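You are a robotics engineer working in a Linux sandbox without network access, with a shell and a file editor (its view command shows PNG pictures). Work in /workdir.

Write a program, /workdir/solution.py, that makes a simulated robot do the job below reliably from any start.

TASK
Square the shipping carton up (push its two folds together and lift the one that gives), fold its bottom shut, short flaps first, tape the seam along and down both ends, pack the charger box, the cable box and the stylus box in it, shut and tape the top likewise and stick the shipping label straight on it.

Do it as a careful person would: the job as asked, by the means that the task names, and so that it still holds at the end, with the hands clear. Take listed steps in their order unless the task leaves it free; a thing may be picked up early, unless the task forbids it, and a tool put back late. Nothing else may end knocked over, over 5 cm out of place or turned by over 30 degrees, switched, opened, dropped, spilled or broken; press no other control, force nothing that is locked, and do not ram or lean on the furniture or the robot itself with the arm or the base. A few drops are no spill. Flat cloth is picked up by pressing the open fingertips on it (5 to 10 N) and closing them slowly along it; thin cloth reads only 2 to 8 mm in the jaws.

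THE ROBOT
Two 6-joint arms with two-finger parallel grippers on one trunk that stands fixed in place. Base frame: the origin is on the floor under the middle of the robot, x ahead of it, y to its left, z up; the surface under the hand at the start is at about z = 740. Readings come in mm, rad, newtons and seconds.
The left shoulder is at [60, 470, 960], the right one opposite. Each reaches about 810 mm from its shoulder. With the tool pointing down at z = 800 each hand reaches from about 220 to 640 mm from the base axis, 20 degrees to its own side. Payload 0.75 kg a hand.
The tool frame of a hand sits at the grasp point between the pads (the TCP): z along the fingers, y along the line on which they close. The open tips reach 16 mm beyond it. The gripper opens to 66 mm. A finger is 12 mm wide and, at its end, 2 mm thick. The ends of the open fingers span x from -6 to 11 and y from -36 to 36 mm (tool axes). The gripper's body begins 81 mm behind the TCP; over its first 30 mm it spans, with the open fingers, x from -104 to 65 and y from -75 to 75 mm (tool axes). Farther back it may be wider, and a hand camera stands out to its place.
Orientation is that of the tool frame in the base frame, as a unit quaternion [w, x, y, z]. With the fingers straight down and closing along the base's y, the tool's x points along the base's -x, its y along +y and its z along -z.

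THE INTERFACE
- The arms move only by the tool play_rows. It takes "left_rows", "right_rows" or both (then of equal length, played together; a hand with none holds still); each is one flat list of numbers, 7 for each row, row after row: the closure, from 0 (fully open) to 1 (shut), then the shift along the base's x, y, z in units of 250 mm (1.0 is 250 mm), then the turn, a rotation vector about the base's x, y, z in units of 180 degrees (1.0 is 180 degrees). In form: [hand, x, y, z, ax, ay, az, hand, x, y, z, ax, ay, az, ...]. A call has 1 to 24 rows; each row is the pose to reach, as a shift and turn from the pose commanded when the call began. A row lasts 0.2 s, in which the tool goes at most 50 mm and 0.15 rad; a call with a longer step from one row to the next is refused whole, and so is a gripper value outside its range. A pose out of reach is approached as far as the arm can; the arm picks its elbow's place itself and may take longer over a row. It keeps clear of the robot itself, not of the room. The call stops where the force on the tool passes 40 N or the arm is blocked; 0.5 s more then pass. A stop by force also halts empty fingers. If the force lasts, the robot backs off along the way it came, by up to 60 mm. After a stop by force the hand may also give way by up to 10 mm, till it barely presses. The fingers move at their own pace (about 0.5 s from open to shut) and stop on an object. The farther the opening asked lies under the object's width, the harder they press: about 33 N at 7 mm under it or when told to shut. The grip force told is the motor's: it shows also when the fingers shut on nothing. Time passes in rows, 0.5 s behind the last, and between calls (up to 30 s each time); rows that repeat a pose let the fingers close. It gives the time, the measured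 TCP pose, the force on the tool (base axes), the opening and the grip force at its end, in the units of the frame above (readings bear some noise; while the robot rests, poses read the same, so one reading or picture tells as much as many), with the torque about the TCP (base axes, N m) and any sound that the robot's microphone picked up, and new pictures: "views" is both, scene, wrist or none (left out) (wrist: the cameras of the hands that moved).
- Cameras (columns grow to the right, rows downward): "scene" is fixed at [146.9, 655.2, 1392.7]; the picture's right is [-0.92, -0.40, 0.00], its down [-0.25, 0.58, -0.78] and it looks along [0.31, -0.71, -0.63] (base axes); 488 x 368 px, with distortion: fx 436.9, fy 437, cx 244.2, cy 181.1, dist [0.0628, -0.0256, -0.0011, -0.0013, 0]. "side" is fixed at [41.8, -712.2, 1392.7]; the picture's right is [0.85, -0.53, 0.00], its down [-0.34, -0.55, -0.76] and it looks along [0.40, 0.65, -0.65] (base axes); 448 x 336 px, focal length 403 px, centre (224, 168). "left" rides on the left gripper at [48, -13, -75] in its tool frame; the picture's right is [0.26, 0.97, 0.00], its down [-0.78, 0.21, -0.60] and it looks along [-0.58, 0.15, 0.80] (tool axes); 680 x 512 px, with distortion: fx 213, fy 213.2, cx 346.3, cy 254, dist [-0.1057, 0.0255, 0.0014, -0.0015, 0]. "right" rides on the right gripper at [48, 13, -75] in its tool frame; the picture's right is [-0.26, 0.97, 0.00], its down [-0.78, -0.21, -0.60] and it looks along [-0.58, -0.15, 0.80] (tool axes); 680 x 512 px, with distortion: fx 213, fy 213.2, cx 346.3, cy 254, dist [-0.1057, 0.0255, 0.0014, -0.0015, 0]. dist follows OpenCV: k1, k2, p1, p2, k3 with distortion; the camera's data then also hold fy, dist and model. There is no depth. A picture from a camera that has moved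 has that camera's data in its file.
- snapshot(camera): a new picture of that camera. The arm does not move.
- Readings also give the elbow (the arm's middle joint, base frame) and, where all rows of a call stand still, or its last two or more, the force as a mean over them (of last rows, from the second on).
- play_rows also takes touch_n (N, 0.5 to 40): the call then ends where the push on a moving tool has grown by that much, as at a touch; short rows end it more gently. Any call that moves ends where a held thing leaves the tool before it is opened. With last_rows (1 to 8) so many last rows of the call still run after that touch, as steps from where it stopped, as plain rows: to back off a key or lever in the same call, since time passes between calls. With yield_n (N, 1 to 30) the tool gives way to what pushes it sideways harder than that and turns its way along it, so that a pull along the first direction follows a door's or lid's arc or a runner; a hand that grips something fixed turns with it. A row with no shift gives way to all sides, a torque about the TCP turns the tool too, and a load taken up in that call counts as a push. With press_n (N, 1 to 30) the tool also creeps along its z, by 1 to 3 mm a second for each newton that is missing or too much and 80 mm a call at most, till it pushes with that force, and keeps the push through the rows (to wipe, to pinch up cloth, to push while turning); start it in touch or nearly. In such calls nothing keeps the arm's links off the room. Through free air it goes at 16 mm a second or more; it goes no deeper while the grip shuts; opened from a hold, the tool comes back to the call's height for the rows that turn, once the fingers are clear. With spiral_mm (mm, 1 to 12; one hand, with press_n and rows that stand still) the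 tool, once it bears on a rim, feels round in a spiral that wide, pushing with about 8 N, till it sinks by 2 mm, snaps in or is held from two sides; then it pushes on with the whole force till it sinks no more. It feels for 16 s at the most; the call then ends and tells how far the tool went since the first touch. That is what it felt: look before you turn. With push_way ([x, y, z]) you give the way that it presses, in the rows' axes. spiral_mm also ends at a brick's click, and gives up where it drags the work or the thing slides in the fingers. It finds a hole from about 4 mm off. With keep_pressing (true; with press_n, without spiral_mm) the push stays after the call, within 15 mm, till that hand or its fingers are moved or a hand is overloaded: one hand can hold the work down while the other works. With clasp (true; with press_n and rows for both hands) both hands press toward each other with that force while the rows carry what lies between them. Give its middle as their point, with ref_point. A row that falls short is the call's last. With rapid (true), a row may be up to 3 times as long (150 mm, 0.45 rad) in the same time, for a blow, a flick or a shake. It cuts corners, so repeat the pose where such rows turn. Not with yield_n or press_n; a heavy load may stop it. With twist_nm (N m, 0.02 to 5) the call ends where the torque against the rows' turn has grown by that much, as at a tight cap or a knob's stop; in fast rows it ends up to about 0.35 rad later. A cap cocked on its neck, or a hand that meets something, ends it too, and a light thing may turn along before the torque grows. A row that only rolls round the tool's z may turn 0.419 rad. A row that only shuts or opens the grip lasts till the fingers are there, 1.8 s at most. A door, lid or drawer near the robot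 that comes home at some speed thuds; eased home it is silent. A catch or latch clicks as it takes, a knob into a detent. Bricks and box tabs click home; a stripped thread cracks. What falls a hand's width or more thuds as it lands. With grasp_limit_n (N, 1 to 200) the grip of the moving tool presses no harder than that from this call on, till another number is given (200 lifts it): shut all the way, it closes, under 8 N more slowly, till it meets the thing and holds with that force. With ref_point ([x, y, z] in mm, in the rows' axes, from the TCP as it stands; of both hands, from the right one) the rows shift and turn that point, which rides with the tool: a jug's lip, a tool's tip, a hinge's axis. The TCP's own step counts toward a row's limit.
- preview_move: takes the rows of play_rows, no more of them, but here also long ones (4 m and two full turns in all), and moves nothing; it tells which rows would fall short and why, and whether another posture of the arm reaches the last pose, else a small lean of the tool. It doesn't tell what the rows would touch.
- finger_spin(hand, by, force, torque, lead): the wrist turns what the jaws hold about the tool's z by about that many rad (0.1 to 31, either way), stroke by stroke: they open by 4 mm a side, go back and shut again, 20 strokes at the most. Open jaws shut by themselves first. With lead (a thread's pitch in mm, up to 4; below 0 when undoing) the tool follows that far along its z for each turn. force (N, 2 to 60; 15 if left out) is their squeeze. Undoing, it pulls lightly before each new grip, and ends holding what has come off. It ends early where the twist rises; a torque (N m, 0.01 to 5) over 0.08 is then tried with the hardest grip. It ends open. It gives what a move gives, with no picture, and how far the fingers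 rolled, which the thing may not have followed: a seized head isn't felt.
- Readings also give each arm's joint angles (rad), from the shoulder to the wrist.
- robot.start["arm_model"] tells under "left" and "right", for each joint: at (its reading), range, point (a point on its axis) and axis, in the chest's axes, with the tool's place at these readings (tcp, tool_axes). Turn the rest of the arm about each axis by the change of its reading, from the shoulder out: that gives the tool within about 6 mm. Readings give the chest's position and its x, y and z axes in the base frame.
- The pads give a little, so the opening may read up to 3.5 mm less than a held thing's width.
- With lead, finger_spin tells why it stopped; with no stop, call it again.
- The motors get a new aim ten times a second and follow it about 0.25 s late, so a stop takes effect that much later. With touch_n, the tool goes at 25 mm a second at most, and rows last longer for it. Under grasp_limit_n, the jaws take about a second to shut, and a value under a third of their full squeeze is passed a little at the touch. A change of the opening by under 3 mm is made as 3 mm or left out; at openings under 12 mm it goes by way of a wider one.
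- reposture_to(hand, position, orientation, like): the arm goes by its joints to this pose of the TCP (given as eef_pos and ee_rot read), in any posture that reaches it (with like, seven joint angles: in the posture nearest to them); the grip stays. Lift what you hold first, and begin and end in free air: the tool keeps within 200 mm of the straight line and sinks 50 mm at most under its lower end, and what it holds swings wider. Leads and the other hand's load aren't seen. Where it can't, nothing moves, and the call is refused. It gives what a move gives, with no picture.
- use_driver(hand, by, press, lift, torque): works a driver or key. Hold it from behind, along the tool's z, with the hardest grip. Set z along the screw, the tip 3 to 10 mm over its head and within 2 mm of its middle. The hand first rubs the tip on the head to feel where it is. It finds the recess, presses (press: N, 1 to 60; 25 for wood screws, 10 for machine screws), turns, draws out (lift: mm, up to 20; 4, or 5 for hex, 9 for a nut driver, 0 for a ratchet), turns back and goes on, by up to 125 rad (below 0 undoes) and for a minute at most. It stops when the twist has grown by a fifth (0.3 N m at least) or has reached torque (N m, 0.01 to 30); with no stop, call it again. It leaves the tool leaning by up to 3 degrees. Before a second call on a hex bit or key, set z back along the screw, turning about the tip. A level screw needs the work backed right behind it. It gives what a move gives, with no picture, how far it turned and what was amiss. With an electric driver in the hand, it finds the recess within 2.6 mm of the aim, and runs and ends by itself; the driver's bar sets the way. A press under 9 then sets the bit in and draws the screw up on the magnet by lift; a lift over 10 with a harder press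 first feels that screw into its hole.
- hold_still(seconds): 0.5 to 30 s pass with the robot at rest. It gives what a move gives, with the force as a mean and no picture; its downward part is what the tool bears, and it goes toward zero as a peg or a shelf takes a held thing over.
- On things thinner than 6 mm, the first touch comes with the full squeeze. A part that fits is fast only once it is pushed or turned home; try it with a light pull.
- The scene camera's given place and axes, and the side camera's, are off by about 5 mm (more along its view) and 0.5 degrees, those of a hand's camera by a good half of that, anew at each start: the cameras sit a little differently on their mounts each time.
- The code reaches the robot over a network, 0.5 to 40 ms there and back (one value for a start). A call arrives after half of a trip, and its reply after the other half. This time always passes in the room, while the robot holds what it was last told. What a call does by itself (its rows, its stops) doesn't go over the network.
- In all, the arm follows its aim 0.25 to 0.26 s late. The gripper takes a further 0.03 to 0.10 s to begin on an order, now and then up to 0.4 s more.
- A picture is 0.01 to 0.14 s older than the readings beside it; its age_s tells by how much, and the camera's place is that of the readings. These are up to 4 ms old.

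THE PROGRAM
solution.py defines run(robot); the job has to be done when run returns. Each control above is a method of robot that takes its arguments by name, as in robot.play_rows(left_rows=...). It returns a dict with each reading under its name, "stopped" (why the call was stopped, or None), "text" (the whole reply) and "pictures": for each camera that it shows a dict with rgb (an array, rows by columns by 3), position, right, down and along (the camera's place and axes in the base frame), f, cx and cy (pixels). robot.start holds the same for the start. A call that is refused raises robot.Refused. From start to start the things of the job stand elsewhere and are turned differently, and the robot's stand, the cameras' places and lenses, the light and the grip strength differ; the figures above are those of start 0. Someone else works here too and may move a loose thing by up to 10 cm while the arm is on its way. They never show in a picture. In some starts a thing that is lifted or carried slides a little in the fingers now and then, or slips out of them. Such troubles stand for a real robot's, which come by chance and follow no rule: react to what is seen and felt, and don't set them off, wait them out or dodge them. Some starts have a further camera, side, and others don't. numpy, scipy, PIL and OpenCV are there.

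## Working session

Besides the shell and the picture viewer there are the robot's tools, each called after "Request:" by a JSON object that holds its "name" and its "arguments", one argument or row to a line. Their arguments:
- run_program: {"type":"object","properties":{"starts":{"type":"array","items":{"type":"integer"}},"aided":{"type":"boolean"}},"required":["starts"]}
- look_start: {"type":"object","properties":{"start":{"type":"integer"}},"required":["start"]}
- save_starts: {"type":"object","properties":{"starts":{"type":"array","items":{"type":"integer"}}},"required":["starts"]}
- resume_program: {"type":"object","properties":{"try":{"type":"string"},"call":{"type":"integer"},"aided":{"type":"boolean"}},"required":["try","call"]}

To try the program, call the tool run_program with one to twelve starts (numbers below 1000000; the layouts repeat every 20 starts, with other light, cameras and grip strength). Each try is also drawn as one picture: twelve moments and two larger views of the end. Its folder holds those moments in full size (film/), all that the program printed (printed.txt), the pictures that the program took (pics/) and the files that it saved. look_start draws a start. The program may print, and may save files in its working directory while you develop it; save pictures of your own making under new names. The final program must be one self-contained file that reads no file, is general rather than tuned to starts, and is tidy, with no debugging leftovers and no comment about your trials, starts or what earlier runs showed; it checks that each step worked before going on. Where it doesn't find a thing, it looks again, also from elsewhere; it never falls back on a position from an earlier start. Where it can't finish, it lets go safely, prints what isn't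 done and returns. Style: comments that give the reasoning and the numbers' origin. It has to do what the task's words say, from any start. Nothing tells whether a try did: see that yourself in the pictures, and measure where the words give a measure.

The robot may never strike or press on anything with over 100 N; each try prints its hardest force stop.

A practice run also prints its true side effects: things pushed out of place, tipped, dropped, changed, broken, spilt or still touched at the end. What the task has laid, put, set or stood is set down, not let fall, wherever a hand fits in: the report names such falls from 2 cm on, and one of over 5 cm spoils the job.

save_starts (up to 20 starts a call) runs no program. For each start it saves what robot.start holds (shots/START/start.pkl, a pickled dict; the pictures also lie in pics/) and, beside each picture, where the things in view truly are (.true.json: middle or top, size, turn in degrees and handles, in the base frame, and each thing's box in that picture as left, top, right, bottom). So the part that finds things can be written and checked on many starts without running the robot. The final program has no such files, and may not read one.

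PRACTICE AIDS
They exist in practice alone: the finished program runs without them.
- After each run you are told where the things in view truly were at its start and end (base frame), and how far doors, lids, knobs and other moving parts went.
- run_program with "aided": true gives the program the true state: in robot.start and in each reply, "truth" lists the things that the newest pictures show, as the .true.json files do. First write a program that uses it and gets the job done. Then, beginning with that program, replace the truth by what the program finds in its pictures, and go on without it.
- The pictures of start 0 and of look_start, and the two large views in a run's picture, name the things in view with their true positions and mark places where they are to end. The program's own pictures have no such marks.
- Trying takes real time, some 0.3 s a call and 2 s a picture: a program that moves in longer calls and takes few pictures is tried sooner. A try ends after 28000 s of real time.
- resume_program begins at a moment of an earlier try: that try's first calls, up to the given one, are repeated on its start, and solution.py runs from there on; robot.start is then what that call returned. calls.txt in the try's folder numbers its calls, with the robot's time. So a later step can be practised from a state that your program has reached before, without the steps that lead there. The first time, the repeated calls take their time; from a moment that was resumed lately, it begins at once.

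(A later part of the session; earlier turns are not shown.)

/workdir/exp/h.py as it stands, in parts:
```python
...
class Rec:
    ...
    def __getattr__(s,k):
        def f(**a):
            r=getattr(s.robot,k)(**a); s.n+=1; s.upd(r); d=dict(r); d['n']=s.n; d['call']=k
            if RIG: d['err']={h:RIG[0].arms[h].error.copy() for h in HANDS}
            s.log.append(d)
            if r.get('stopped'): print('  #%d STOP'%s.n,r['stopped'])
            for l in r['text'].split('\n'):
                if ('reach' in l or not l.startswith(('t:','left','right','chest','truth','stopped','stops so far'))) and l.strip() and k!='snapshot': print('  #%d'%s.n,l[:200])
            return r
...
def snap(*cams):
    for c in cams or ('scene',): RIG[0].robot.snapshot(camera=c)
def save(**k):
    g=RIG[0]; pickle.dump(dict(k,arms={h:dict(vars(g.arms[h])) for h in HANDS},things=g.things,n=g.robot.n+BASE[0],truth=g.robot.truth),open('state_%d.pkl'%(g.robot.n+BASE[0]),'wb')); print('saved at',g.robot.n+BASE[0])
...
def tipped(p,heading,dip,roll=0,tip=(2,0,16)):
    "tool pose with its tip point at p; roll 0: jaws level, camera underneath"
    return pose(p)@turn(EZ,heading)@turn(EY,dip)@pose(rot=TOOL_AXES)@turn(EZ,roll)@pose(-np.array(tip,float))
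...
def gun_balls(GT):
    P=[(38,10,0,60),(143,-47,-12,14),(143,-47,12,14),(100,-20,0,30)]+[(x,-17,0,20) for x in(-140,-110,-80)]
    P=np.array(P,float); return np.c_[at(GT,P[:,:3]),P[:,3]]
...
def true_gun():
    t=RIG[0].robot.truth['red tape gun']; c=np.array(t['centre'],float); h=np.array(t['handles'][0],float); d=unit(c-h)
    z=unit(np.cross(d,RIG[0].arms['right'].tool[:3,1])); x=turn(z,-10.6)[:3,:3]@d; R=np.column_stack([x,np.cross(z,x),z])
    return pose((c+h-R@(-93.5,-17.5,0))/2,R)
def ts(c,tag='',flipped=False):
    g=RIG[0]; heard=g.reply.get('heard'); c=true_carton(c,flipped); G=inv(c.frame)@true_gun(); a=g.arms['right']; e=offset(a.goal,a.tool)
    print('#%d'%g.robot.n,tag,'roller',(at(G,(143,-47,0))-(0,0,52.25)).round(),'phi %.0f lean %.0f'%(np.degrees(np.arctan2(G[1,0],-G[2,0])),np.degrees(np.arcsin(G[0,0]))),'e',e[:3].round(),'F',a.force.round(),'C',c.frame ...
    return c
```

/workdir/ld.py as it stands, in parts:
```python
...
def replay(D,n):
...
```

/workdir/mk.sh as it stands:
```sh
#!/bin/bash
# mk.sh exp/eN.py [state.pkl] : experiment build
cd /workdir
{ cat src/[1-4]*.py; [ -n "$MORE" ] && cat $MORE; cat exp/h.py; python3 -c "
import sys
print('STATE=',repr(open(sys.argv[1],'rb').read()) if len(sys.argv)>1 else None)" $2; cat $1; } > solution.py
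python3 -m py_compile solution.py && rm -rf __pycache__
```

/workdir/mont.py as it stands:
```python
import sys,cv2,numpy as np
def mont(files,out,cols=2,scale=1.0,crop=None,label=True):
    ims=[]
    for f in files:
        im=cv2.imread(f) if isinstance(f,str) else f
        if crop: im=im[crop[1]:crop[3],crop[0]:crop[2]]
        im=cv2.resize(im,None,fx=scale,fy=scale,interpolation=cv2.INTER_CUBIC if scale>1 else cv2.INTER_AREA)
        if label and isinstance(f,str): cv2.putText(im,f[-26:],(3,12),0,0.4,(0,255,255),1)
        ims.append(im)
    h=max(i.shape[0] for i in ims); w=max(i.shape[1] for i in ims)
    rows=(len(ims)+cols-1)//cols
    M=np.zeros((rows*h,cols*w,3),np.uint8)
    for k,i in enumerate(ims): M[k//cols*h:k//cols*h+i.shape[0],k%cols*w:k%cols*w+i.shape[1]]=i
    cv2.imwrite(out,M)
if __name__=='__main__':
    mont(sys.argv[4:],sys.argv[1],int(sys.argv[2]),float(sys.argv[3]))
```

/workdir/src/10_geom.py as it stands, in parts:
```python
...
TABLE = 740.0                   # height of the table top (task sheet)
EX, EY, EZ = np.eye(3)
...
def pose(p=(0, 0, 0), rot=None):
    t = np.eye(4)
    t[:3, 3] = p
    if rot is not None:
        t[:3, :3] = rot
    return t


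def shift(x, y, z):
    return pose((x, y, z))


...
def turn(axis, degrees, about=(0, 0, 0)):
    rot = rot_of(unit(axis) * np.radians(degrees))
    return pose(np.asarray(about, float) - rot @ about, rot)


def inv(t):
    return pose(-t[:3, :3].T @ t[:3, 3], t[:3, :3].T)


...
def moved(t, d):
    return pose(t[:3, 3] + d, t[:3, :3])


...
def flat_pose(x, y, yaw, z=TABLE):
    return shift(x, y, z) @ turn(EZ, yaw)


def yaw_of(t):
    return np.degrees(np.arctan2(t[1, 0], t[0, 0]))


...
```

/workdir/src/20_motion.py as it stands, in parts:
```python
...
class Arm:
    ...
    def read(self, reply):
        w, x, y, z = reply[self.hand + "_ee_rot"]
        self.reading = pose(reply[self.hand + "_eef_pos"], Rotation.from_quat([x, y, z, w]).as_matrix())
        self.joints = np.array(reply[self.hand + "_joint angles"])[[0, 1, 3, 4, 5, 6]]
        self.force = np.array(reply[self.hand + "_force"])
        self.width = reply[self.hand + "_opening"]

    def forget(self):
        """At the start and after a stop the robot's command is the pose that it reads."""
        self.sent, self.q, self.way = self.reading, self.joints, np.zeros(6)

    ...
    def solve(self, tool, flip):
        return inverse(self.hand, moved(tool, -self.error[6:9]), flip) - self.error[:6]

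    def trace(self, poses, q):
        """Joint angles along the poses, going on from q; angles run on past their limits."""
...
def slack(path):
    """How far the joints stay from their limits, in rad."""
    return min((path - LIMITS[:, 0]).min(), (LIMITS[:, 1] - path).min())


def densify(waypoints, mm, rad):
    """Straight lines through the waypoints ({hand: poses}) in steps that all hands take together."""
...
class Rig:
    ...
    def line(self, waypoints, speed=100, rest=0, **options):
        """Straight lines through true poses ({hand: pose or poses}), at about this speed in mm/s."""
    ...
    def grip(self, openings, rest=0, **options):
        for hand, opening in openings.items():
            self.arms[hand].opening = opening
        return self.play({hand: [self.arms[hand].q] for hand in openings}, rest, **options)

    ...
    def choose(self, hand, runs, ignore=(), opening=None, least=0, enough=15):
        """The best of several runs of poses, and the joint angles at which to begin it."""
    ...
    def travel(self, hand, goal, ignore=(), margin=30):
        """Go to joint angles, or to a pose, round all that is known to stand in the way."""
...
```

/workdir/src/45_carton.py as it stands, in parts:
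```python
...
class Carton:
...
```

Request:
{"name": "resume_program", "arguments": {
  "try": "040_start14",
  "call": 259,
  "aided": true
}}

```text
start 14: the program ran to its end; ended at 483 s after 3 calls; force stops 0; side effects: ship carton front bottom is still touched; ship gun is still touched; picture: runs/041_start14/film.png
truly, at the start (base frame, mm): shipping carton middle [424.0, -91.0, 742.0], turned -92.0 degrees; charger box middle [356.0, 84.0, 758.0], turned 37.0 degrees; shipping carton inside top [380.0, -89.0, 818.0], turned -92.0 degrees; cable box middle [357.0, 255.0, 752.0], turned 98.0 degrees; stylus box middle [258.0, 123.0, 751.0], turned -97.0 degrees; shipping label middle [526.0, 179.0, 815.0], turned -107.0 degrees; shipping carton left bottom flap middle [341.0, -53.0, 748.0], turned to 0.0 degrees (shut 90.0, open 0.0); shipping carton front bottom flap middle [335.0, -88.0, 742.0], turned to 0.0 degrees (shut 90.0, open 0.0); shipping carton left wall middle [426.0, -56.0, 748.0], turned to 2.0 degrees (shut 90.0, open 0.0); label feeder middle [551.0, 172.0, 777.0], turned -107.0 degrees; shipping carton back bottom flap middle [330.0, -238.0, 751.0], turned to 0.0 degrees (shut 90.0, open 0.0); shipping carton back wall middle [419.0, -241.0, 751.0], turned to 178.0 degrees (shut 90.0, open 0.0); shipping carton left top flap middle [510.0, -59.0, 748.0], turned to 0.0 degrees (shut 90.0, open 0.0); shipping carton front top flap middle [513.0, -94.0, 742.0], turned to 0.0 degrees (shut 90.0, open 0.0); shipping carton back top flap middle [508.0, -244.0, 751.0], turned to 0.0 degrees (shut 90.0, open 0.0); leaflet middle [704.0, -155.0, 873.0], turned -108.0 degrees
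truly, at the end (base frame, mm): shipping carton middle [288.0, -207.0, 866.0], turned -98.0 degrees; charger box middle [253.0, 292.0, 758.0], turned -1.0 degrees; shipping carton inside top [364.0, -217.0, 911.0], turned -98.0 degrees; cable box middle [357.0, 255.0, 752.0], turned 98.0 degrees; stylus box middle [258.0, 123.0, 751.0], turned -97.0 degrees; shipping label middle [526.0, 179.0, 815.0], turned -107.0 degrees; shipping carton left bottom flap middle [373.0, -146.0, 905.0], turned to 102.9 degrees (shut 90.0, open 0.0); shipping carton front bottom flap middle [326.0, -212.0, 917.0], turned to 90.6 degrees (shut 90.0, open 0.0); shipping carton left wall middle [379.0, -110.0, 866.0], turned to 87.6 degrees (shut 90.0, open 0.0); red tape gun middle [368.0, -201.0, 1080.0], turned 78.0 degrees; shipping carton back bottom flap middle [402.0, -229.0, 917.0], turned to 90.4 degrees (shut 90.0, open 0.0); shipping carton left top flap middle [379.0, -110.0, 781.0], turned to -0.0 degrees (shut 90.0, open 0.0); shipping carton front top flap middle [289.0, -207.0, 778.0], turned to 1.1 degrees (shut 90.0, open 0.0); shipping carton right bottom flap middle [355.0, -294.0, 910.0], turned to 94.7 degrees (shut 90.0, open 0.0); shipping carton back wall middle [440.0, -234.0, 866.0], turned to 92.4 degrees (shut 90.0, open 0.0); shipping carton right wall middle [349.0, -331.0, 866.0], turned to 87.6 degrees (shut 90.0, open 0.0)
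truly, parts that move: shipping carton left bottom flap turns from 90 (shut) to 0 (open) degrees: 0 at the start, 0 to 102.9 on the way, 102.9 at the end; shipping carton front bottom flap turns from 90 (shut) to 0 (open) degrees: 0 at the start, 0 to 90.6 on the way, 90.6 at the end; shipping carton left wall turns from 90 (shut) to 0 (open) degrees: 2 at the start, 2 to 87.6 on the way, 87.6 at the end; shipping carton back bottom flap turns from 90 (shut) to 0 (open) degrees: 0 at the start, 0 to 90.4 on the way, 90.4 at the end; shipping carton back wall turns from 90 (shut) to 0 (open) degrees: 178 at the start, 92.4 to 178 on the way, 92.4 at the end; shipping carton left top flap turns from 90 (shut) to 0 (open) degrees: 0 at the start, 0 to 0 on the way, -0 at the end; shipping carton front top flap turns from 90 (shut) to 0 (open) degrees: 0 at the start, 0 to 1.1 on the way, 1.1 at the end; shipping carton back top flap turns from 90 (shut) to 0 (open) degrees: 0 at the start, 0 to 0 on the way, 0 at the end
EXC
```

```bash
cd /workdir && ./o | grep -v '^  #.*heard' | sed 's/\[ 90.*95.\]//' | cut -c1-150
```

```text
runs/041_start14
#2 (30, 25, 20) roller [-2.  6. 23.] phi 16 lean -0 e [-3. -7.  2.] F [ -4. -10. -11.] C [ 364. -220.  866.] -8  rip
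#3 (30, -6, 20) roller [ 5. 30. 11.] phi 22 lean 1 e [-2. -9. 15.] F [ 4.  8. 10.] C [ 364. -220.  866.] -8  rip
Traceback (most recent call last):
  File "solution.py", line 796, in run
    try: main(g,S)
         ~~~~^^^^^
  File "solution.py", line 889, in main
    go(-115,-6,30); go(-128,5,50); go(-138,-3,72); go(-116,-5,72); go(-116,-45,72); save(c=vars(c),F=S['F'])
    ~~^^^^^^^^^^^^
  File "solution.py", line 887, in go
    def go(y,z,phi,speed=40,**k): g.line({'right':U(y,z,phi,**k)},speed=speed); ts(c,(y,z,phi))
                                  ~~~~~~^^^^^^^^^^^^^^^^^^^^^^^^^^^^^^^^^^^^^^
  File "solution.py", line 381, in line
    raise Failed("a move lies out of the arm's reach")
<run_path>.Failed: a move lies out of the arm's reach
```

```bash
cd /workdir && cat > /tmp/t.py <<'EOF'
import sys; sys.path.insert(0,'/workdir')
from ld import *
g=replay('runs/035_start14',10)
for a in g.arms.values(): a.forget(); a.error[:]=0
R=g.arms['right']
track=[(160,-55,0),(130,15,0),(105,12,15),(-110,12,30),(-128,5,50),(-138,-3,72),(-116,-50,72),(-130,-55,20)]
def path(cx,cy,psi,al,top,track=track):
    C=flat_pose(cx,cy,psi,TABLE+top); GT=shift(2,0,12)@turn(EY,-al)@pose(rot=np.column_stack([EZ,EY,-EX]))@shift(73,17.5,0)
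    P=[C@shift(0,y,z)@turn(EX,phi)@pose(rot=np.column_stack([-EZ,EY,EX]))@shift(-143,47,0)@inv(GT) for y,z,phi in track]
    P=[P[0]]+densify({0:P},20,.1)[0]
    return R.trace(P,R.solve(P[0],False))
for top in(179,104.5):
  for cx in(330,400,450):
    for cy in(-220,-270):
      for psi in(0,20):
        o='%d %d %d %d: '%(top,cx,cy,psi)
        for al in(-10,-25,-40,-55):
            p=path(cx,cy,psi,al,top); o+=' | %d slack %.2f el %.2f w %.2f'%(al,slack(p),p[:,2].min(),np.abs(p[:,4]).min())
        print(o)
EOF
python3 /tmp/t.py
```

```text
179 330 -220 0:  | -10 slack -0.68 el -0.08 w 1.43 | -25 slack 0.07 el 0.67 w 1.17 | -40 slack 0.14 el 1.00 w 0.87 | -55 slack -0.02 el 1.25 w 0.54
179 330 -220 20:  | -10 slack 0.12 el 0.72 w 1.54 | -25 slack 0.32 el 1.07 w 1.26 | -40 slack 0.39 el 1.35 w 0.94 | -55 slack 0.25 el 1.58 w 0.61
179 330 -270 0:  | -10 slack 0.11 el 0.71 w 1.50 | -25 slack 0.33 el 1.02 w 1.24 | -40 slack 0.15 el 1.26 w 0.98 | -55 slack -0.01 el 1.47 w 0.70
179 330 -270 20:  | -10 slack 0.01 el 1.03 w 1.59 | -25 slack 0.22 el 1.30 w 1.29 | -40 slack 0.34 el 1.54 w 0.98 | -55 slack 0.19 el 1.76 w 0.66
179 400 -220 0:  | -10 slack -0.89 el -0.29 w 1.40 | -25 slack -0.66 el -0.06 w 1.10 | -40 slack 0.20 el 0.80 w 0.78 | -55 slack 0.26 el 1.12 w 0.40
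179 400 -220 20:  | -10 slack -0.63 el -0.03 w 1.58 | -25 slack 0.29 el 0.89 w 1.27 | -40 slack 0.55 el 1.24 w 0.92 | -55 slack 0.48 el 1.52 w 0.56
179 400 -270 0:  | -10 slack -0.68 el -0.08 w 1.47 | -25 slack 0.15 el 0.75 w 1.18 | -40 slack 0.39 el 1.11 w 0.87 | -55 slack 0.26 el 1.37 w 0.52
179 400 -270 20:  | -10 slack -0.06 el 0.62 w 1.63 | -25 slack 0.22 el 1.07 w 1.30 | -40 slack 0.45 el 1.40 w 0.95 | -55 slack 0.42 el 1.69 w 0.59
179 450 -220 0:  | -10 slack -1.07 el -0.47 w 1.41 | -25 slack -0.81 el -0.21 w 1.09 | -40 slack -0.08 el 0.52 w 0.74 | -55 slack 0.39 el 0.99 w 0.36
179 450 -220 20:  | -10 slack -0.79 el -0.19 w 1.65 | -25 slack 0.07 el 0.67 w 1.30 | -40 slack 0.52 el 1.12 w 0.94 | -55 slack 0.64 el 1.43 w 0.55
179 450 -270 0:  | -10 slack -0.86 el -0.26 w 1.48 | -25 slack -0.38 el 0.22 w 1.16 | -40 slack 0.34 el 0.94 w 0.82 | -55 slack 0.43 el 1.25 w 0.46
179 450 -270 20:  | -10 slack -0.79 el -0.19 w 1.70 | -25 slack 0.07 el 0.67 w 1.33 | -40 slack 0.47 el 1.15 w 0.95 | -55 slack 0.58 el 1.49 w 0.57
104 330 -220 0:  | -10 slack 0.26 el 0.86 w 1.20 | -25 slack 0.31 el 1.11 w 0.93 | -40 slack 0.14 el 1.32 w 0.62 | -55 slack -0.01 el 1.49 w 0.27
104 330 -220 20:  | -10 slack 0.23 el 1.16 w 1.31 | -25 slack 0.42 el 1.40 w 1.01 | -40 slack 0.39 el 1.62 w 0.69 | -55 slack 0.28 el 1.81 w 0.35
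104 330 -270 0:  | -10 slack 0.34 el 1.15 w 1.26 | -25 slack 0.31 el 1.35 w 1.00 | -40 slack 0.14 el 1.54 w 0.74 | -55 slack -0.01 el 1.70 w 0.47
104 330 -270 20:  | -10 slack 0.12 el 1.24 w 1.34 | -25 slack 0.32 el 1.49 w 1.04 | -40 slack 0.33 el 1.73 w 0.74 | -55 slack 0.21 el 1.96 w 0.41
104 400 -220 0:  | -10 slack -0.29 el 0.31 w 1.18 | -25 slack 0.28 el 0.88 w 0.87 | -40 slack 0.40 el 1.17 w 0.53 | -55 slack 0.29 el 1.38 w 0.12
104 400 -220 20:  | -10 slack 0.16 el 0.93 w 1.36 | -25 slack 0.40 el 1.26 w 1.03 | -40 slack 0.55 el 1.52 w 0.68 | -55 slack 0.52 el 1.74 w 0.30
104 400 -270 0:  | -10 slack 0.27 el 0.87 w 1.24 | -25 slack 0.52 el 1.16 w 0.95 | -40 slack 0.40 el 1.40 w 0.64 | -55 slack 0.29 el 1.60 w 0.32
104 400 -270 20:  | -10 slack 0.03 el 0.76 w 1.37 | -25 slack 0.30 el 1.15 w 1.05 | -40 slack 0.48 el 1.46 w 0.70 | -55 slack 0.46 el 1.73 w 0.34
104 450 -220 0:  | -10 slack -0.77 el -0.17 w 1.19 | -25 slack -0.02 el 0.58 w 0.87 | -40 slack 0.40 el 1.00 w 0.50 | -55 slack 0.48 el 1.27 w 0.10
104 450 -220 20:  | -10 slack -0.16 el 0.44 w 1.42 | -25 slack 0.30 el 1.03 w 1.07 | -40 slack 0.44 el 1.39 w 0.69 | -55 slack 0.54 el 1.66 w 0.30
104 450 -270 0:  | -10 slack -0.13 el 0.47 w 1.25 | -25 slack 0.37 el 0.97 w 0.93 | -40 slack 0.57 el 1.26 w 0.60 | -55 slack 0.47 el 1.49 w 0.27
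104 450 -270 20:  | -10 slack -0.73 el -0.13 w 1.42 | -25 slack 0.19 el 0.79 w 1.08 | -40 slack 0.37 el 1.21 w 0.71 | -55 slack 0.48 el 1.53 w 0.32
```

```bash
cd /workdir
cat > exp/e28.py <<'EOF'
def main(g,S):
    a=g.arms['right']; c=Carton(None); vars(c).update(S['c']); snap('scene'); GT=inv(a.tool)@true_gun(); a.load=gun_balls(GT)
    def U(y,z,phi,p=(143,-47,0)): return c.frame@shift(0,y,52.25+z)@turn(EX,phi)@pose(rot=np.column_stack([-EZ,EY,EX]))@pose(-np.array(p))@inv(GT)
    def go(y,z,phi,speed=40,**k): g.line({'right':U(y,z,phi,**k)},speed=speed); ts(c,(y,z,phi))
    g.grip({'left':0})
    runs=[[moved(T,(0,0,50)),T] for hd in(-40,-50) for d in(35,45) for r in(0,90,-90,180) for T in[c.frame@tipped((-60,75,52.25),hd,d,r,(4,0,16))]]
    R,q=g.choose('left',runs,ignore=['carton'],least=-5); g.travel('left',q,margin=10); g.line({'left':moved(R[1],(0,0,-25))})
    go(-40,40,25,100); GT=inv(a.tool)@true_gun(); go(-40,-6,25)
    go(-115,-6,30); go(-128,5,50); go(-138,-3,72); go(-116,-5,72); go(-116,-45,72); save(c=vars(c),F=S['F'])
    for phi in(55,45,35,25,15,5): go(-100,-30,phi,60,p=(132,-22,0))
    go(-100,-60,5,p=(132,-22,0)); go(-130,-60,5,p=(132,-22,0))
    for y in(-170,-185,-200,-215,-230): go(y,-60,5)
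EOF
./mk.sh exp/e28.py runs/039_start14/state_230.pkl
```

```text
(no output)
```

Request:
{"name": "resume_program", "arguments": {
  "try": "039_start14",
  "call": 230,
  "aided": true
}}

```text
start 14: the program ran to its end; ended at 473 s after 24 calls; force stops 0; side effects: ship carton front bottom is still touched; ship gun is still touched; picture: runs/042_start14/film.png
truly, at the start (base frame, mm): shipping carton middle [424.0, -91.0, 742.0], turned -92.0 degrees; charger box middle [356.0, 84.0, 758.0], turned 37.0 degrees; shipping carton inside top [380.0, -89.0, 818.0], turned -92.0 degrees; cable box middle [357.0, 255.0, 752.0], turned 98.0 degrees; stylus box middle [258.0, 123.0, 751.0], turned -97.0 degrees; shipping label middle [526.0, 179.0, 815.0], turned -107.0 degrees; shipping carton left bottom flap middle [341.0, -53.0, 748.0], turned to 0.0 degrees (shut 90.0, open 0.0); shipping carton front bottom flap middle [335.0, -88.0, 742.0], turned to 0.0 degrees (shut 90.0, open 0.0); shipping carton left wall middle [426.0, -56.0, 748.0], turned to 2.0 degrees (shut 90.0, open 0.0); label feeder middle [551.0, 172.0, 777.0], turned -107.0 degrees; shipping carton back bottom flap middle [330.0, -238.0, 751.0], turned to 0.0 degrees (shut 90.0, open 0.0); shipping carton back wall middle [419.0, -241.0, 751.0], turned to 178.0 degrees (shut 90.0, open 0.0); shipping carton left top flap middle [510.0, -59.0, 748.0], turned to 0.0 degrees (shut 90.0, open 0.0); shipping carton front top flap middle [513.0, -94.0, 742.0], turned to 0.0 degrees (shut 90.0, open 0.0); shipping carton back top flap middle [508.0, -244.0, 751.0], turned to 0.0 degrees (shut 90.0, open 0.0); leaflet middle [704.0, -155.0, 873.0], turned -108.0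 degrees
truly, at the end (base frame, mm): shipping carton middle [295.0, -211.0, 867.0], turned -96.0 degrees; charger box middle [253.0, 292.0, 758.0], turned -1.0 degrees; shipping carton inside top [371.0, -218.0, 912.0], turned -96.0 degrees; cable box middle [357.0, 255.0, 752.0], turned 98.0 degrees; stylus box middle [258.0, 123.0, 751.0], turned -97.0 degrees; shipping label middle [526.0, 179.0, 815.0], turned -107.0 degrees; shipping carton left bottom flap middle [377.0, -147.0, 905.0], turned to 102.9 degrees (shut 90.0, open 0.0); shipping carton front bottom flap middle [333.0, -215.0, 917.0], turned to 90.6 degrees (shut 90.0, open 0.0); shipping carton left wall middle [382.0, -110.0, 867.0], turned to 87.6 degrees (shut 90.0, open 0.0); shipping carton back bottom flap middle [409.0, -228.0, 917.0], turned to 90.4 degrees (shut 90.0, open 0.0); red tape gun middle [308.0, -399.0, 966.0], turned 130.0 degrees; shipping carton left top flap middle [382.0, -110.0, 782.0], turned to -0.0 degrees (shut 90.0, open 0.0); shipping carton right bottom flap middle [365.0, -295.0, 910.0], turned to 94.7 degrees (shut 90.0, open 0.0); shipping carton front top flap middle [294.0, -211.0, 778.0], turned to -0.5 degrees (shut 90.0, open 0.0); shipping carton back wall middle [447.0, -232.0, 867.0], turned to 92.4 degrees (shut 90.0, open 0.0); shipping carton right wall middle [360.0, -333.0, 866.0], turned to 87.6 degrees (shut 90.0, open 0.0)
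truly, parts that move: shipping carton left bottom flap turns from 90 (shut) to 0 (open) degrees: 0 at the start, 0 to 102.9 on the way, 102.9 at the end; shipping carton front bottom flap turns from 90 (shut) to 0 (open) degrees: 0 at the start, 0 to 90.7 on the way, 90.6 at the end; shipping carton left wall turns from 90 (shut) to 0 (open) degrees: 2 at the start, 2 to 87.6 on the way, 87.6 at the end; shipping carton back bottom flap turns from 90 (shut) to 0 (open) degrees: 0 at the start, 0 to 90.5 on the way, 90.4 at the end; shipping carton back wall turns from 90 (shut) to 0 (open) degrees: 178 at the start, 92.4 to 178 on the way, 92.4 at the end; shipping carton left top flap turns from 90 (shut) to 0 (open) degrees: 0 at the start, 0 to 0 on the way, -0 at the end; shipping carton front top flap turns from 90 (shut) to 0 (open) degrees: 0 at the start, -0.5 to 1.1 on the way, -0.5 at the end; shipping carton back top flap turns from 90 (shut) to 0 (open) degrees: 0 at the start, 0 to 0.6 on the way, 0.4 at the end
```

```bash
cd /workdir && ./o | grep -v '^  #.*heard' | sed 's/\[ 90.*95.\]//' | cut -c1-150
```

```text
runs/042_start14
   choose left 16 16 gap 117 [ 1.2  0.6  1.1 -0.3  0.7 -1.2]
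#5 (-40, 40, 25) roller [ -4. -38.  42.] phi 25 lean 0 e [-3. -4.  1.] F [ -5.  -5. -12.] C [ 366. -224.  866.] -8  
#6 (-40, -6, 25) roller [ -3. -17.  12.] phi 32 lean 1 e [-4. -4.  8.] F [6. 6. 8.] C [ 366. -224.  866.] -8  rip
#7 (-115, -6, 30) roller [  0. -86.  13.] phi 38 lean 1 e [-3.  1.  5.] F [9. 2. 4.] C [ 366. -224.  866.] -8  rip
#8 (-128, 5, 50) roller [  -5. -102.   28.] phi 57 lean 1 e [-5.  7.  4.] F [2. 2. 1.] C [ 366. -224.  866.] -8  
#9 (-138, -3, 72) roller [  -4. -115.   33.] phi 79 lean 1 e [-3. 11. 12.] F [-2.  8. -3.] C [ 366. -224.  866.] -8  
#10 (-116, -5, 72) roller [ -6. -92.  31.] phi 79 lean 1 e [-4. 12. 10.] F [  3. -12.  -7.] C [ 366. -224.  866.] -8  
#11 (-116, -45, 72) roller [ -4. -86.  16.] phi 84 lean 1 e [-2. 12. 16.] F [-1. -4.  7.] C [ 366. -224.  866.] -8  rip
saved at 241
#12 (-100, -30, 55) roller [  2. -58.  16.] phi 73 lean 3 e [-3.  8. 13.] F [-0. -4. -3.] C [ 366. -224.  866.] -8  rip
#13 (-100, -30, 45) roller [  7. -51.  15.] phi 65 lean 3 e [-1.  6. 14.] F [ 0. -4. -1.] C [ 366. -224.  866.] -8  
#14 (-100, -30, 35) roller [  7. -46.  14.] phi 56 lean 4 e [-2.  5. 17.] F [ 2. -5.  1.] C [ 366. -224.  866.] -8  rip
#15 (-100, -30, 25) roller [ 10. -36.  15.] phi 47 lean 4 e [-2.  2. 21.] F [-10.  -5.   3.] C [ 366. -224.  866.] -8  
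#16 (-100, -30, 15) roller [  9. -35.  12.] phi 38 lean 5 e [-5. -1. 29.] F [-6. -8.  8.] C [ 366. -224.  866.] -8  
#17 (-100, -30, 5) roller [ 13. -32.  13.] phi 30 lean 6 e [-4. -8. 37.] F [ -7. -10.  12.] C [ 366. -224.  866.] -8  
#18 (-100, -60, 5) roller [ 8. 19. 12.] phi 44 lean 5 e [-3. -5. 36.] F [ 0. -6. 27.] C [ 366. -224.  866.] -8  rip
  #19 STOP stopped in row 3 (right hand): the arm was blocked; the commanded pose is now the measured one
#19 (-130, -60, 5) roller [-23.  15.  12.] phi 45 lean -3 e [-0. -0. -0.] F [-4. -7. -5.] C [ 366. -224.  866.] -8  
#20 (-170, -60, 5) roller [-133. -184.  -68.] phi 3 lean -26 e [-8. -5. -4.] F [-4.  0. -1.] C [ 369. -222.  867.] -6  snap
#21 (-185, -60, 5) roller [-138. -177.  -74.] phi 7 lean -27 e [ -6.  -1. -11.] F [6. 6. 3.] C [ 369. -222.  867.] -6  
#22 (-200, -60, 5) roller [-136. -185.  -75.] phi 9 lean -26 e [ -5.   1. -11.] F [7. 7. 3.] C [ 370. -222.  867.] -6  
#23 (-215, -60, 5) roller [-135. -195.  -76.] phi 10 lean -26 e [ -6.   2. -11.] F [7. 6. 4.] C [ 370. -221.  867.] -6  
#24 (-230, -60, 5) roller [ -73. -202.  -99.] phi 11 lean -10 e [ -5.   1. -12.] F [9. 4. 3.] C [ 371. -221.  867.] -5  
```

```bash
cd /workdir
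python3 - <<'EOF'
s=open('exp/h.py').read()
s=s.replace("""'e',e[:3].round(),'F',a.force.round(),'C',c.frame[:3,3].round(),'%.0f'%yaw_of(c.frame),c.flaps[0].round(),heard or '')""","""'play %.0f'%np.degrees(np.arcsin((inv(a.tool)@true_gun())[1,0])),'e',e[:3].round(),'C',c.frame[:2,3].round(),heard or '')""")
s=s.replace("""if ('reach' in l or not l.startswith(('t:',""","""if ('reach' in l or not l.startswith(('t:','heard',""")
open('exp/h.py','w').write(s)
EOF
cat > exp/e28.py <<'EOF'
def main(g,S):
    a=g.arms['right']; c=Carton(None); vars(c).update(S['c']); snap('scene'); a.load=gun_balls(inv(a.tool)@true_gun())
    def U(y,z,phi,p=(143,-47,0)): return c.frame@shift(0,y,52.25+z)@turn(EX,phi)@pose(rot=np.column_stack([-EZ,EY,EX]))@pose(-np.array(p))@inv(true_gun())@a.tool
    def go(y,z,phi,speed=40,**k): g.line({'right':U(y,z,phi,**k)},speed=speed); ts(c,(y,z,phi))
    g.grip({'left':0})
    runs=[[moved(T,(0,0,50)),T] for hd in(-40,-50) for d in(35,45) for r in(0,90,-90,180) for T in[c.frame@tipped((-60,75,52.25),hd,d,r,(4,0,16))]]
    R,q=g.choose('left',runs,ignore=['carton'],least=-5); g.travel('left',q,margin=10); g.line({'left':moved(R[1],(0,0,-25))})
    go(-40,40,20,100); go(-40,-2,20); go(-45,-2,25); go(-80,-2,25)
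    go(-110,-2,25); go(-120,18,30); go(-140,10,80); go(-140,-5,80); go(-118,-5,80); go(-116,-20,80); go(-116,-50,80); save(c=vars(c),F=S['F'])
    for phi in(60,50,40,30,20,10,0): go(-104,-30,phi,60,p=(132,-22,0))
    go(-104,-60,0,p=(132,-22,0)); go(-130,-60,0,p=(132,-22,0))
    for y in(-170,-185,-200,-215): go(y,-60,0)
EOF
./mk.sh exp/e28.py runs/039_start14/state_230.pkl
```

```text
(no output)
```

Request:
{"name": "resume_program", "arguments": {
  "try": "039_start14",
  "call": 230,
  "aided": true
}}

```text
start 14: the program ran to its end; ended at 481 s after 29 calls; force stops 0; side effects: ship carton front bottom is still touched; ship gun is still touched; picture: runs/043_start14/film.png
truly, at the start (base frame, mm): shipping carton middle [424.0, -91.0, 742.0], turned -92.0 degrees; charger box middle [356.0, 84.0, 758.0], turned 37.0 degrees; shipping carton inside top [380.0, -89.0, 818.0], turned -92.0 degrees; cable box middle [357.0, 255.0, 752.0], turned 98.0 degrees; stylus box middle [258.0, 123.0, 751.0], turned -97.0 degrees; shipping label middle [526.0, 179.0, 815.0], turned -107.0 degrees; shipping carton left bottom flap middle [341.0, -53.0, 748.0], turned to 0.0 degrees (shut 90.0, open 0.0); shipping carton front bottom flap middle [335.0, -88.0, 742.0], turned to 0.0 degrees (shut 90.0, open 0.0); shipping carton left wall middle [426.0, -56.0, 748.0], turned to 2.0 degrees (shut 90.0, open 0.0); label feeder middle [551.0, 172.0, 777.0], turned -107.0 degrees; shipping carton back bottom flap middle [330.0, -238.0, 751.0], turned to 0.0 degrees (shut 90.0, open 0.0); shipping carton back wall middle [419.0, -241.0, 751.0], turned to 178.0 degrees (shut 90.0, open 0.0); shipping carton left top flap middle [510.0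, -59.0, 748.0], turned to 0.0 degrees (shut 90.0, open 0.0); shipping carton front top flap middle [513.0, -94.0, 742.0], turned to 0.0 degrees (shut 90.0, open 0.0); shipping carton back top flap middle [508.0, -244.0, 751.0], turned to 0.0 degrees (shut 90.0, open 0.0); leaflet middle [704.0, -155.0, 873.0], turned -108.0 degrees
truly, at the end (base frame, mm): shipping carton middle [292.0, -210.0, 866.0], turned -97.0 degrees; charger box middle [253.0, 292.0, 758.0], turned -1.0 degrees; shipping carton inside top [368.0, -219.0, 911.0], turned -97.0 degrees; cable box middle [357.0, 255.0, 752.0], turned 98.0 degrees; stylus box middle [258.0, 123.0, 751.0], turned -97.0 degrees; shipping label middle [526.0, 179.0, 815.0], turned -107.0 degrees; shipping carton left bottom flap middle [376.0, -147.0, 905.0], turned to 102.9 degrees (shut 90.0, open 0.0); shipping carton front bottom flap middle [330.0, -215.0, 917.0], turned to 90.6 degrees (shut 90.0, open 0.0); shipping carton left wall middle [381.0, -111.0, 866.0], turned to 87.9 degrees (shut 90.0, open 0.0); shipping carton back bottom flap middle [406.0, -229.0, 917.0], turned to 90.5 degrees (shut 90.0, open 0.0); red tape gun middle [343.0, -380.0, 1003.0], turned 53.0 degrees; shipping carton left top flap middle [381.0, -111.0, 782.0], turned to -0.0 degrees (shut 90.0, open 0.0); shipping carton front top flap middle [292.0, -210.0, 778.0], turned to -0.9 degrees (shut 90.0, open 0.0); shipping carton back wall middle [444.0, -233.0, 866.0], turned to 92.1 degrees (shut 90.0, open 0.0); shipping carton right wall middle [355.0, -333.0, 866.0], turned to 87.9 degrees (shut 90.0, open 0.0); shipping carton back top flap middle [444.0, -233.0, 778.0], turned to 0.6 degrees (shut 90.0, open 0.0)
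truly, parts that move: shipping carton left bottom flap turns from 90 (shut) to 0 (open) degrees: 0 at the start, 0 to 102.9 on the way, 102.9 at the end; shipping carton front bottom flap turns from 90 (shut) to 0 (open) degrees: 0 at the start, 0 to 90.6 on the way, 90.6 at the end; shipping carton left wall turns from 90 (shut) to 0 (open) degrees: 2 at the start, 2 to 87.9 on the way, 87.9 at the end; shipping carton back bottom flap turns from 90 (shut) to 0 (open) degrees: 0 at the start, 0 to 90.5 on the way, 90.5 at the end; shipping carton back wall turns from 90 (shut) to 0 (open) degrees: 178 at the start, 92.1 to 178 on the way, 92.1 at the end; shipping carton left top flap turns from 90 (shut) to 0 (open) degrees: 0 at the start, 0 to 0 on the way, -0 at the end; shipping carton front top flap turns from 90 (shut) to 0 (open) degrees: 0 at the start, -1.1 to 1.1 on the way, -0.9 at the end; shipping carton back top flap turns from 90 (shut) to 0 (open) degrees: 0 at the start, 0 to 0.9 on the way, 0.6 at the end
```

```bash
cd /workdir && ./o | cut -c1-150
```

```text
runs/043_start14
   choose left 16 16 gap 117 [ 1.2  0.6  1.1 -0.3  0.7 -1.2]
#5 (-40, 40, 20) roller [ -6. -41.  40.] phi 20 lean -0 play -6 e [-2. -5.  0.] C [ 366. -224.] 
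#6 (-40, -2, 20) roller [ -2. -21.  12.] phi 26 lean 1 play -2 e [-4. -5.  8.] C [ 366. -224.] rip
#7 (-45, -2, 25) roller [ -1. -30.  12.] phi 29 lean 2 play -0 e [-5. -3.  8.] C [ 366. -224.] 
#8 (-80, -2, 25) roller [ -2. -64.  12.] phi 29 lean 1 play 1 e [-5. -0.  8.] C [ 366. -224.] rip
#9 (-110, -2, 25) roller [ -3. -95.  12.] phi 29 lean 1 play 1 e [-5. -0.  9.] C [ 366. -224.] rip
#10 (-120, 18, 30) roller [  -7. -120.   20.] phi 30 lean -0 play 0 e [-4. -1.  2.] C [ 366. -224.] 
#12 (-140, 10, 80) roller [  -3. -130.    8.] phi 76 lean 2 play -6 e [-3. 14. 13.] C [ 366. -224.] 
#13 (-140, -5, 80) roller [  -4. -124.   17.] phi 82 lean 1 play -5 e [-2. 11. 14.] C [ 366. -224.] 
#14 (-118, -5, 80) roller [  -5. -103.   16.] phi 82 lean 1 play -6 e [-4. 11. 14.] C [ 366. -224.] 
#15 (-116, -20, 80) roller [ -4. -97.  16.] phi 85 lean 1 play -3 e [-3. 12. 17.] C [ 366. -224.] 
#16 (-116, -50, 80) roller [ -6. -92.  14.] phi 92 lean 1 play 5 e [-3. 12. 20.] C [ 366. -224.] rip
saved at 246
#17 (-104, -30, 60) roller [ -5. -65.  16.] phi 76 lean 1 play 15 e [-2.  8. 17.] C [ 366. -223.] rip
#18 (-104, -30, 50) roller [ -9. -57.  11.] phi 67 lean 0 play 23 e [-1.  7. 14.] C [ 366. -223.] 
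#19 (-104, -30, 40) roller [ -20. -187. -118.] phi 18 lean -1 play 1 e [-5.  0.  1.] C [ 368. -222.] snap
#20 (-104, -30, 30) roller [  -5. -140.  -60.] phi 25 lean 2 play -4 e [-5. -1. -1.] C [ 369. -222.] 
#21 (-104, -30, 20) roller [  -6. -137.  -48.] phi 18 lean 1 play -6 e [-3. -6.  4.] C [ 368. -222.] 
#22 (-104, -30, 10) roller [  -8. -145.  -42.] phi 8 lean 0 play -7 e [ -3. -10.   5.] C [ 368. -222.] 
#23 (-104, -30, 0) roller [  -6. -144.  -34.] phi -1 lean 0 play -7 e [ -2. -11.   8.] C [ 368. -222.] 
#24 (-104, -60, 0) roller [   5. -168.  -38.] phi -5 lean 2 play -11 e [ -0. -16.  28.] C [ 368. -222.] 
#25 (-130, -60, 0) roller [   8. -173.  -47.] phi -1 lean 3 play -12 e [ -1. -14.  23.] C [ 368. -222.] 
#26 (-170, -60, 0) roller [   4. -173.  -50.] phi 1 lean 3 play -11 e [-2. -8. 10.] C [ 368. -222.] 
#27 (-185, -60, 0) roller [   0. -181.  -56.] phi 2 lean 2 play -10 e [-3. -5.  5.] C [ 368. -222.] 
#28 (-200, -60, 0) roller [   1. -179.  -60.] phi 5 lean 2 play -6 e [-2. -3.  2.] C [ 368. -222.] 
#29 (-215, -60, 0) roller [   0. -194.  -61.] phi 5 lean 3 play -2 e [-5. -3.  1.] C [ 368. -222.] 
```

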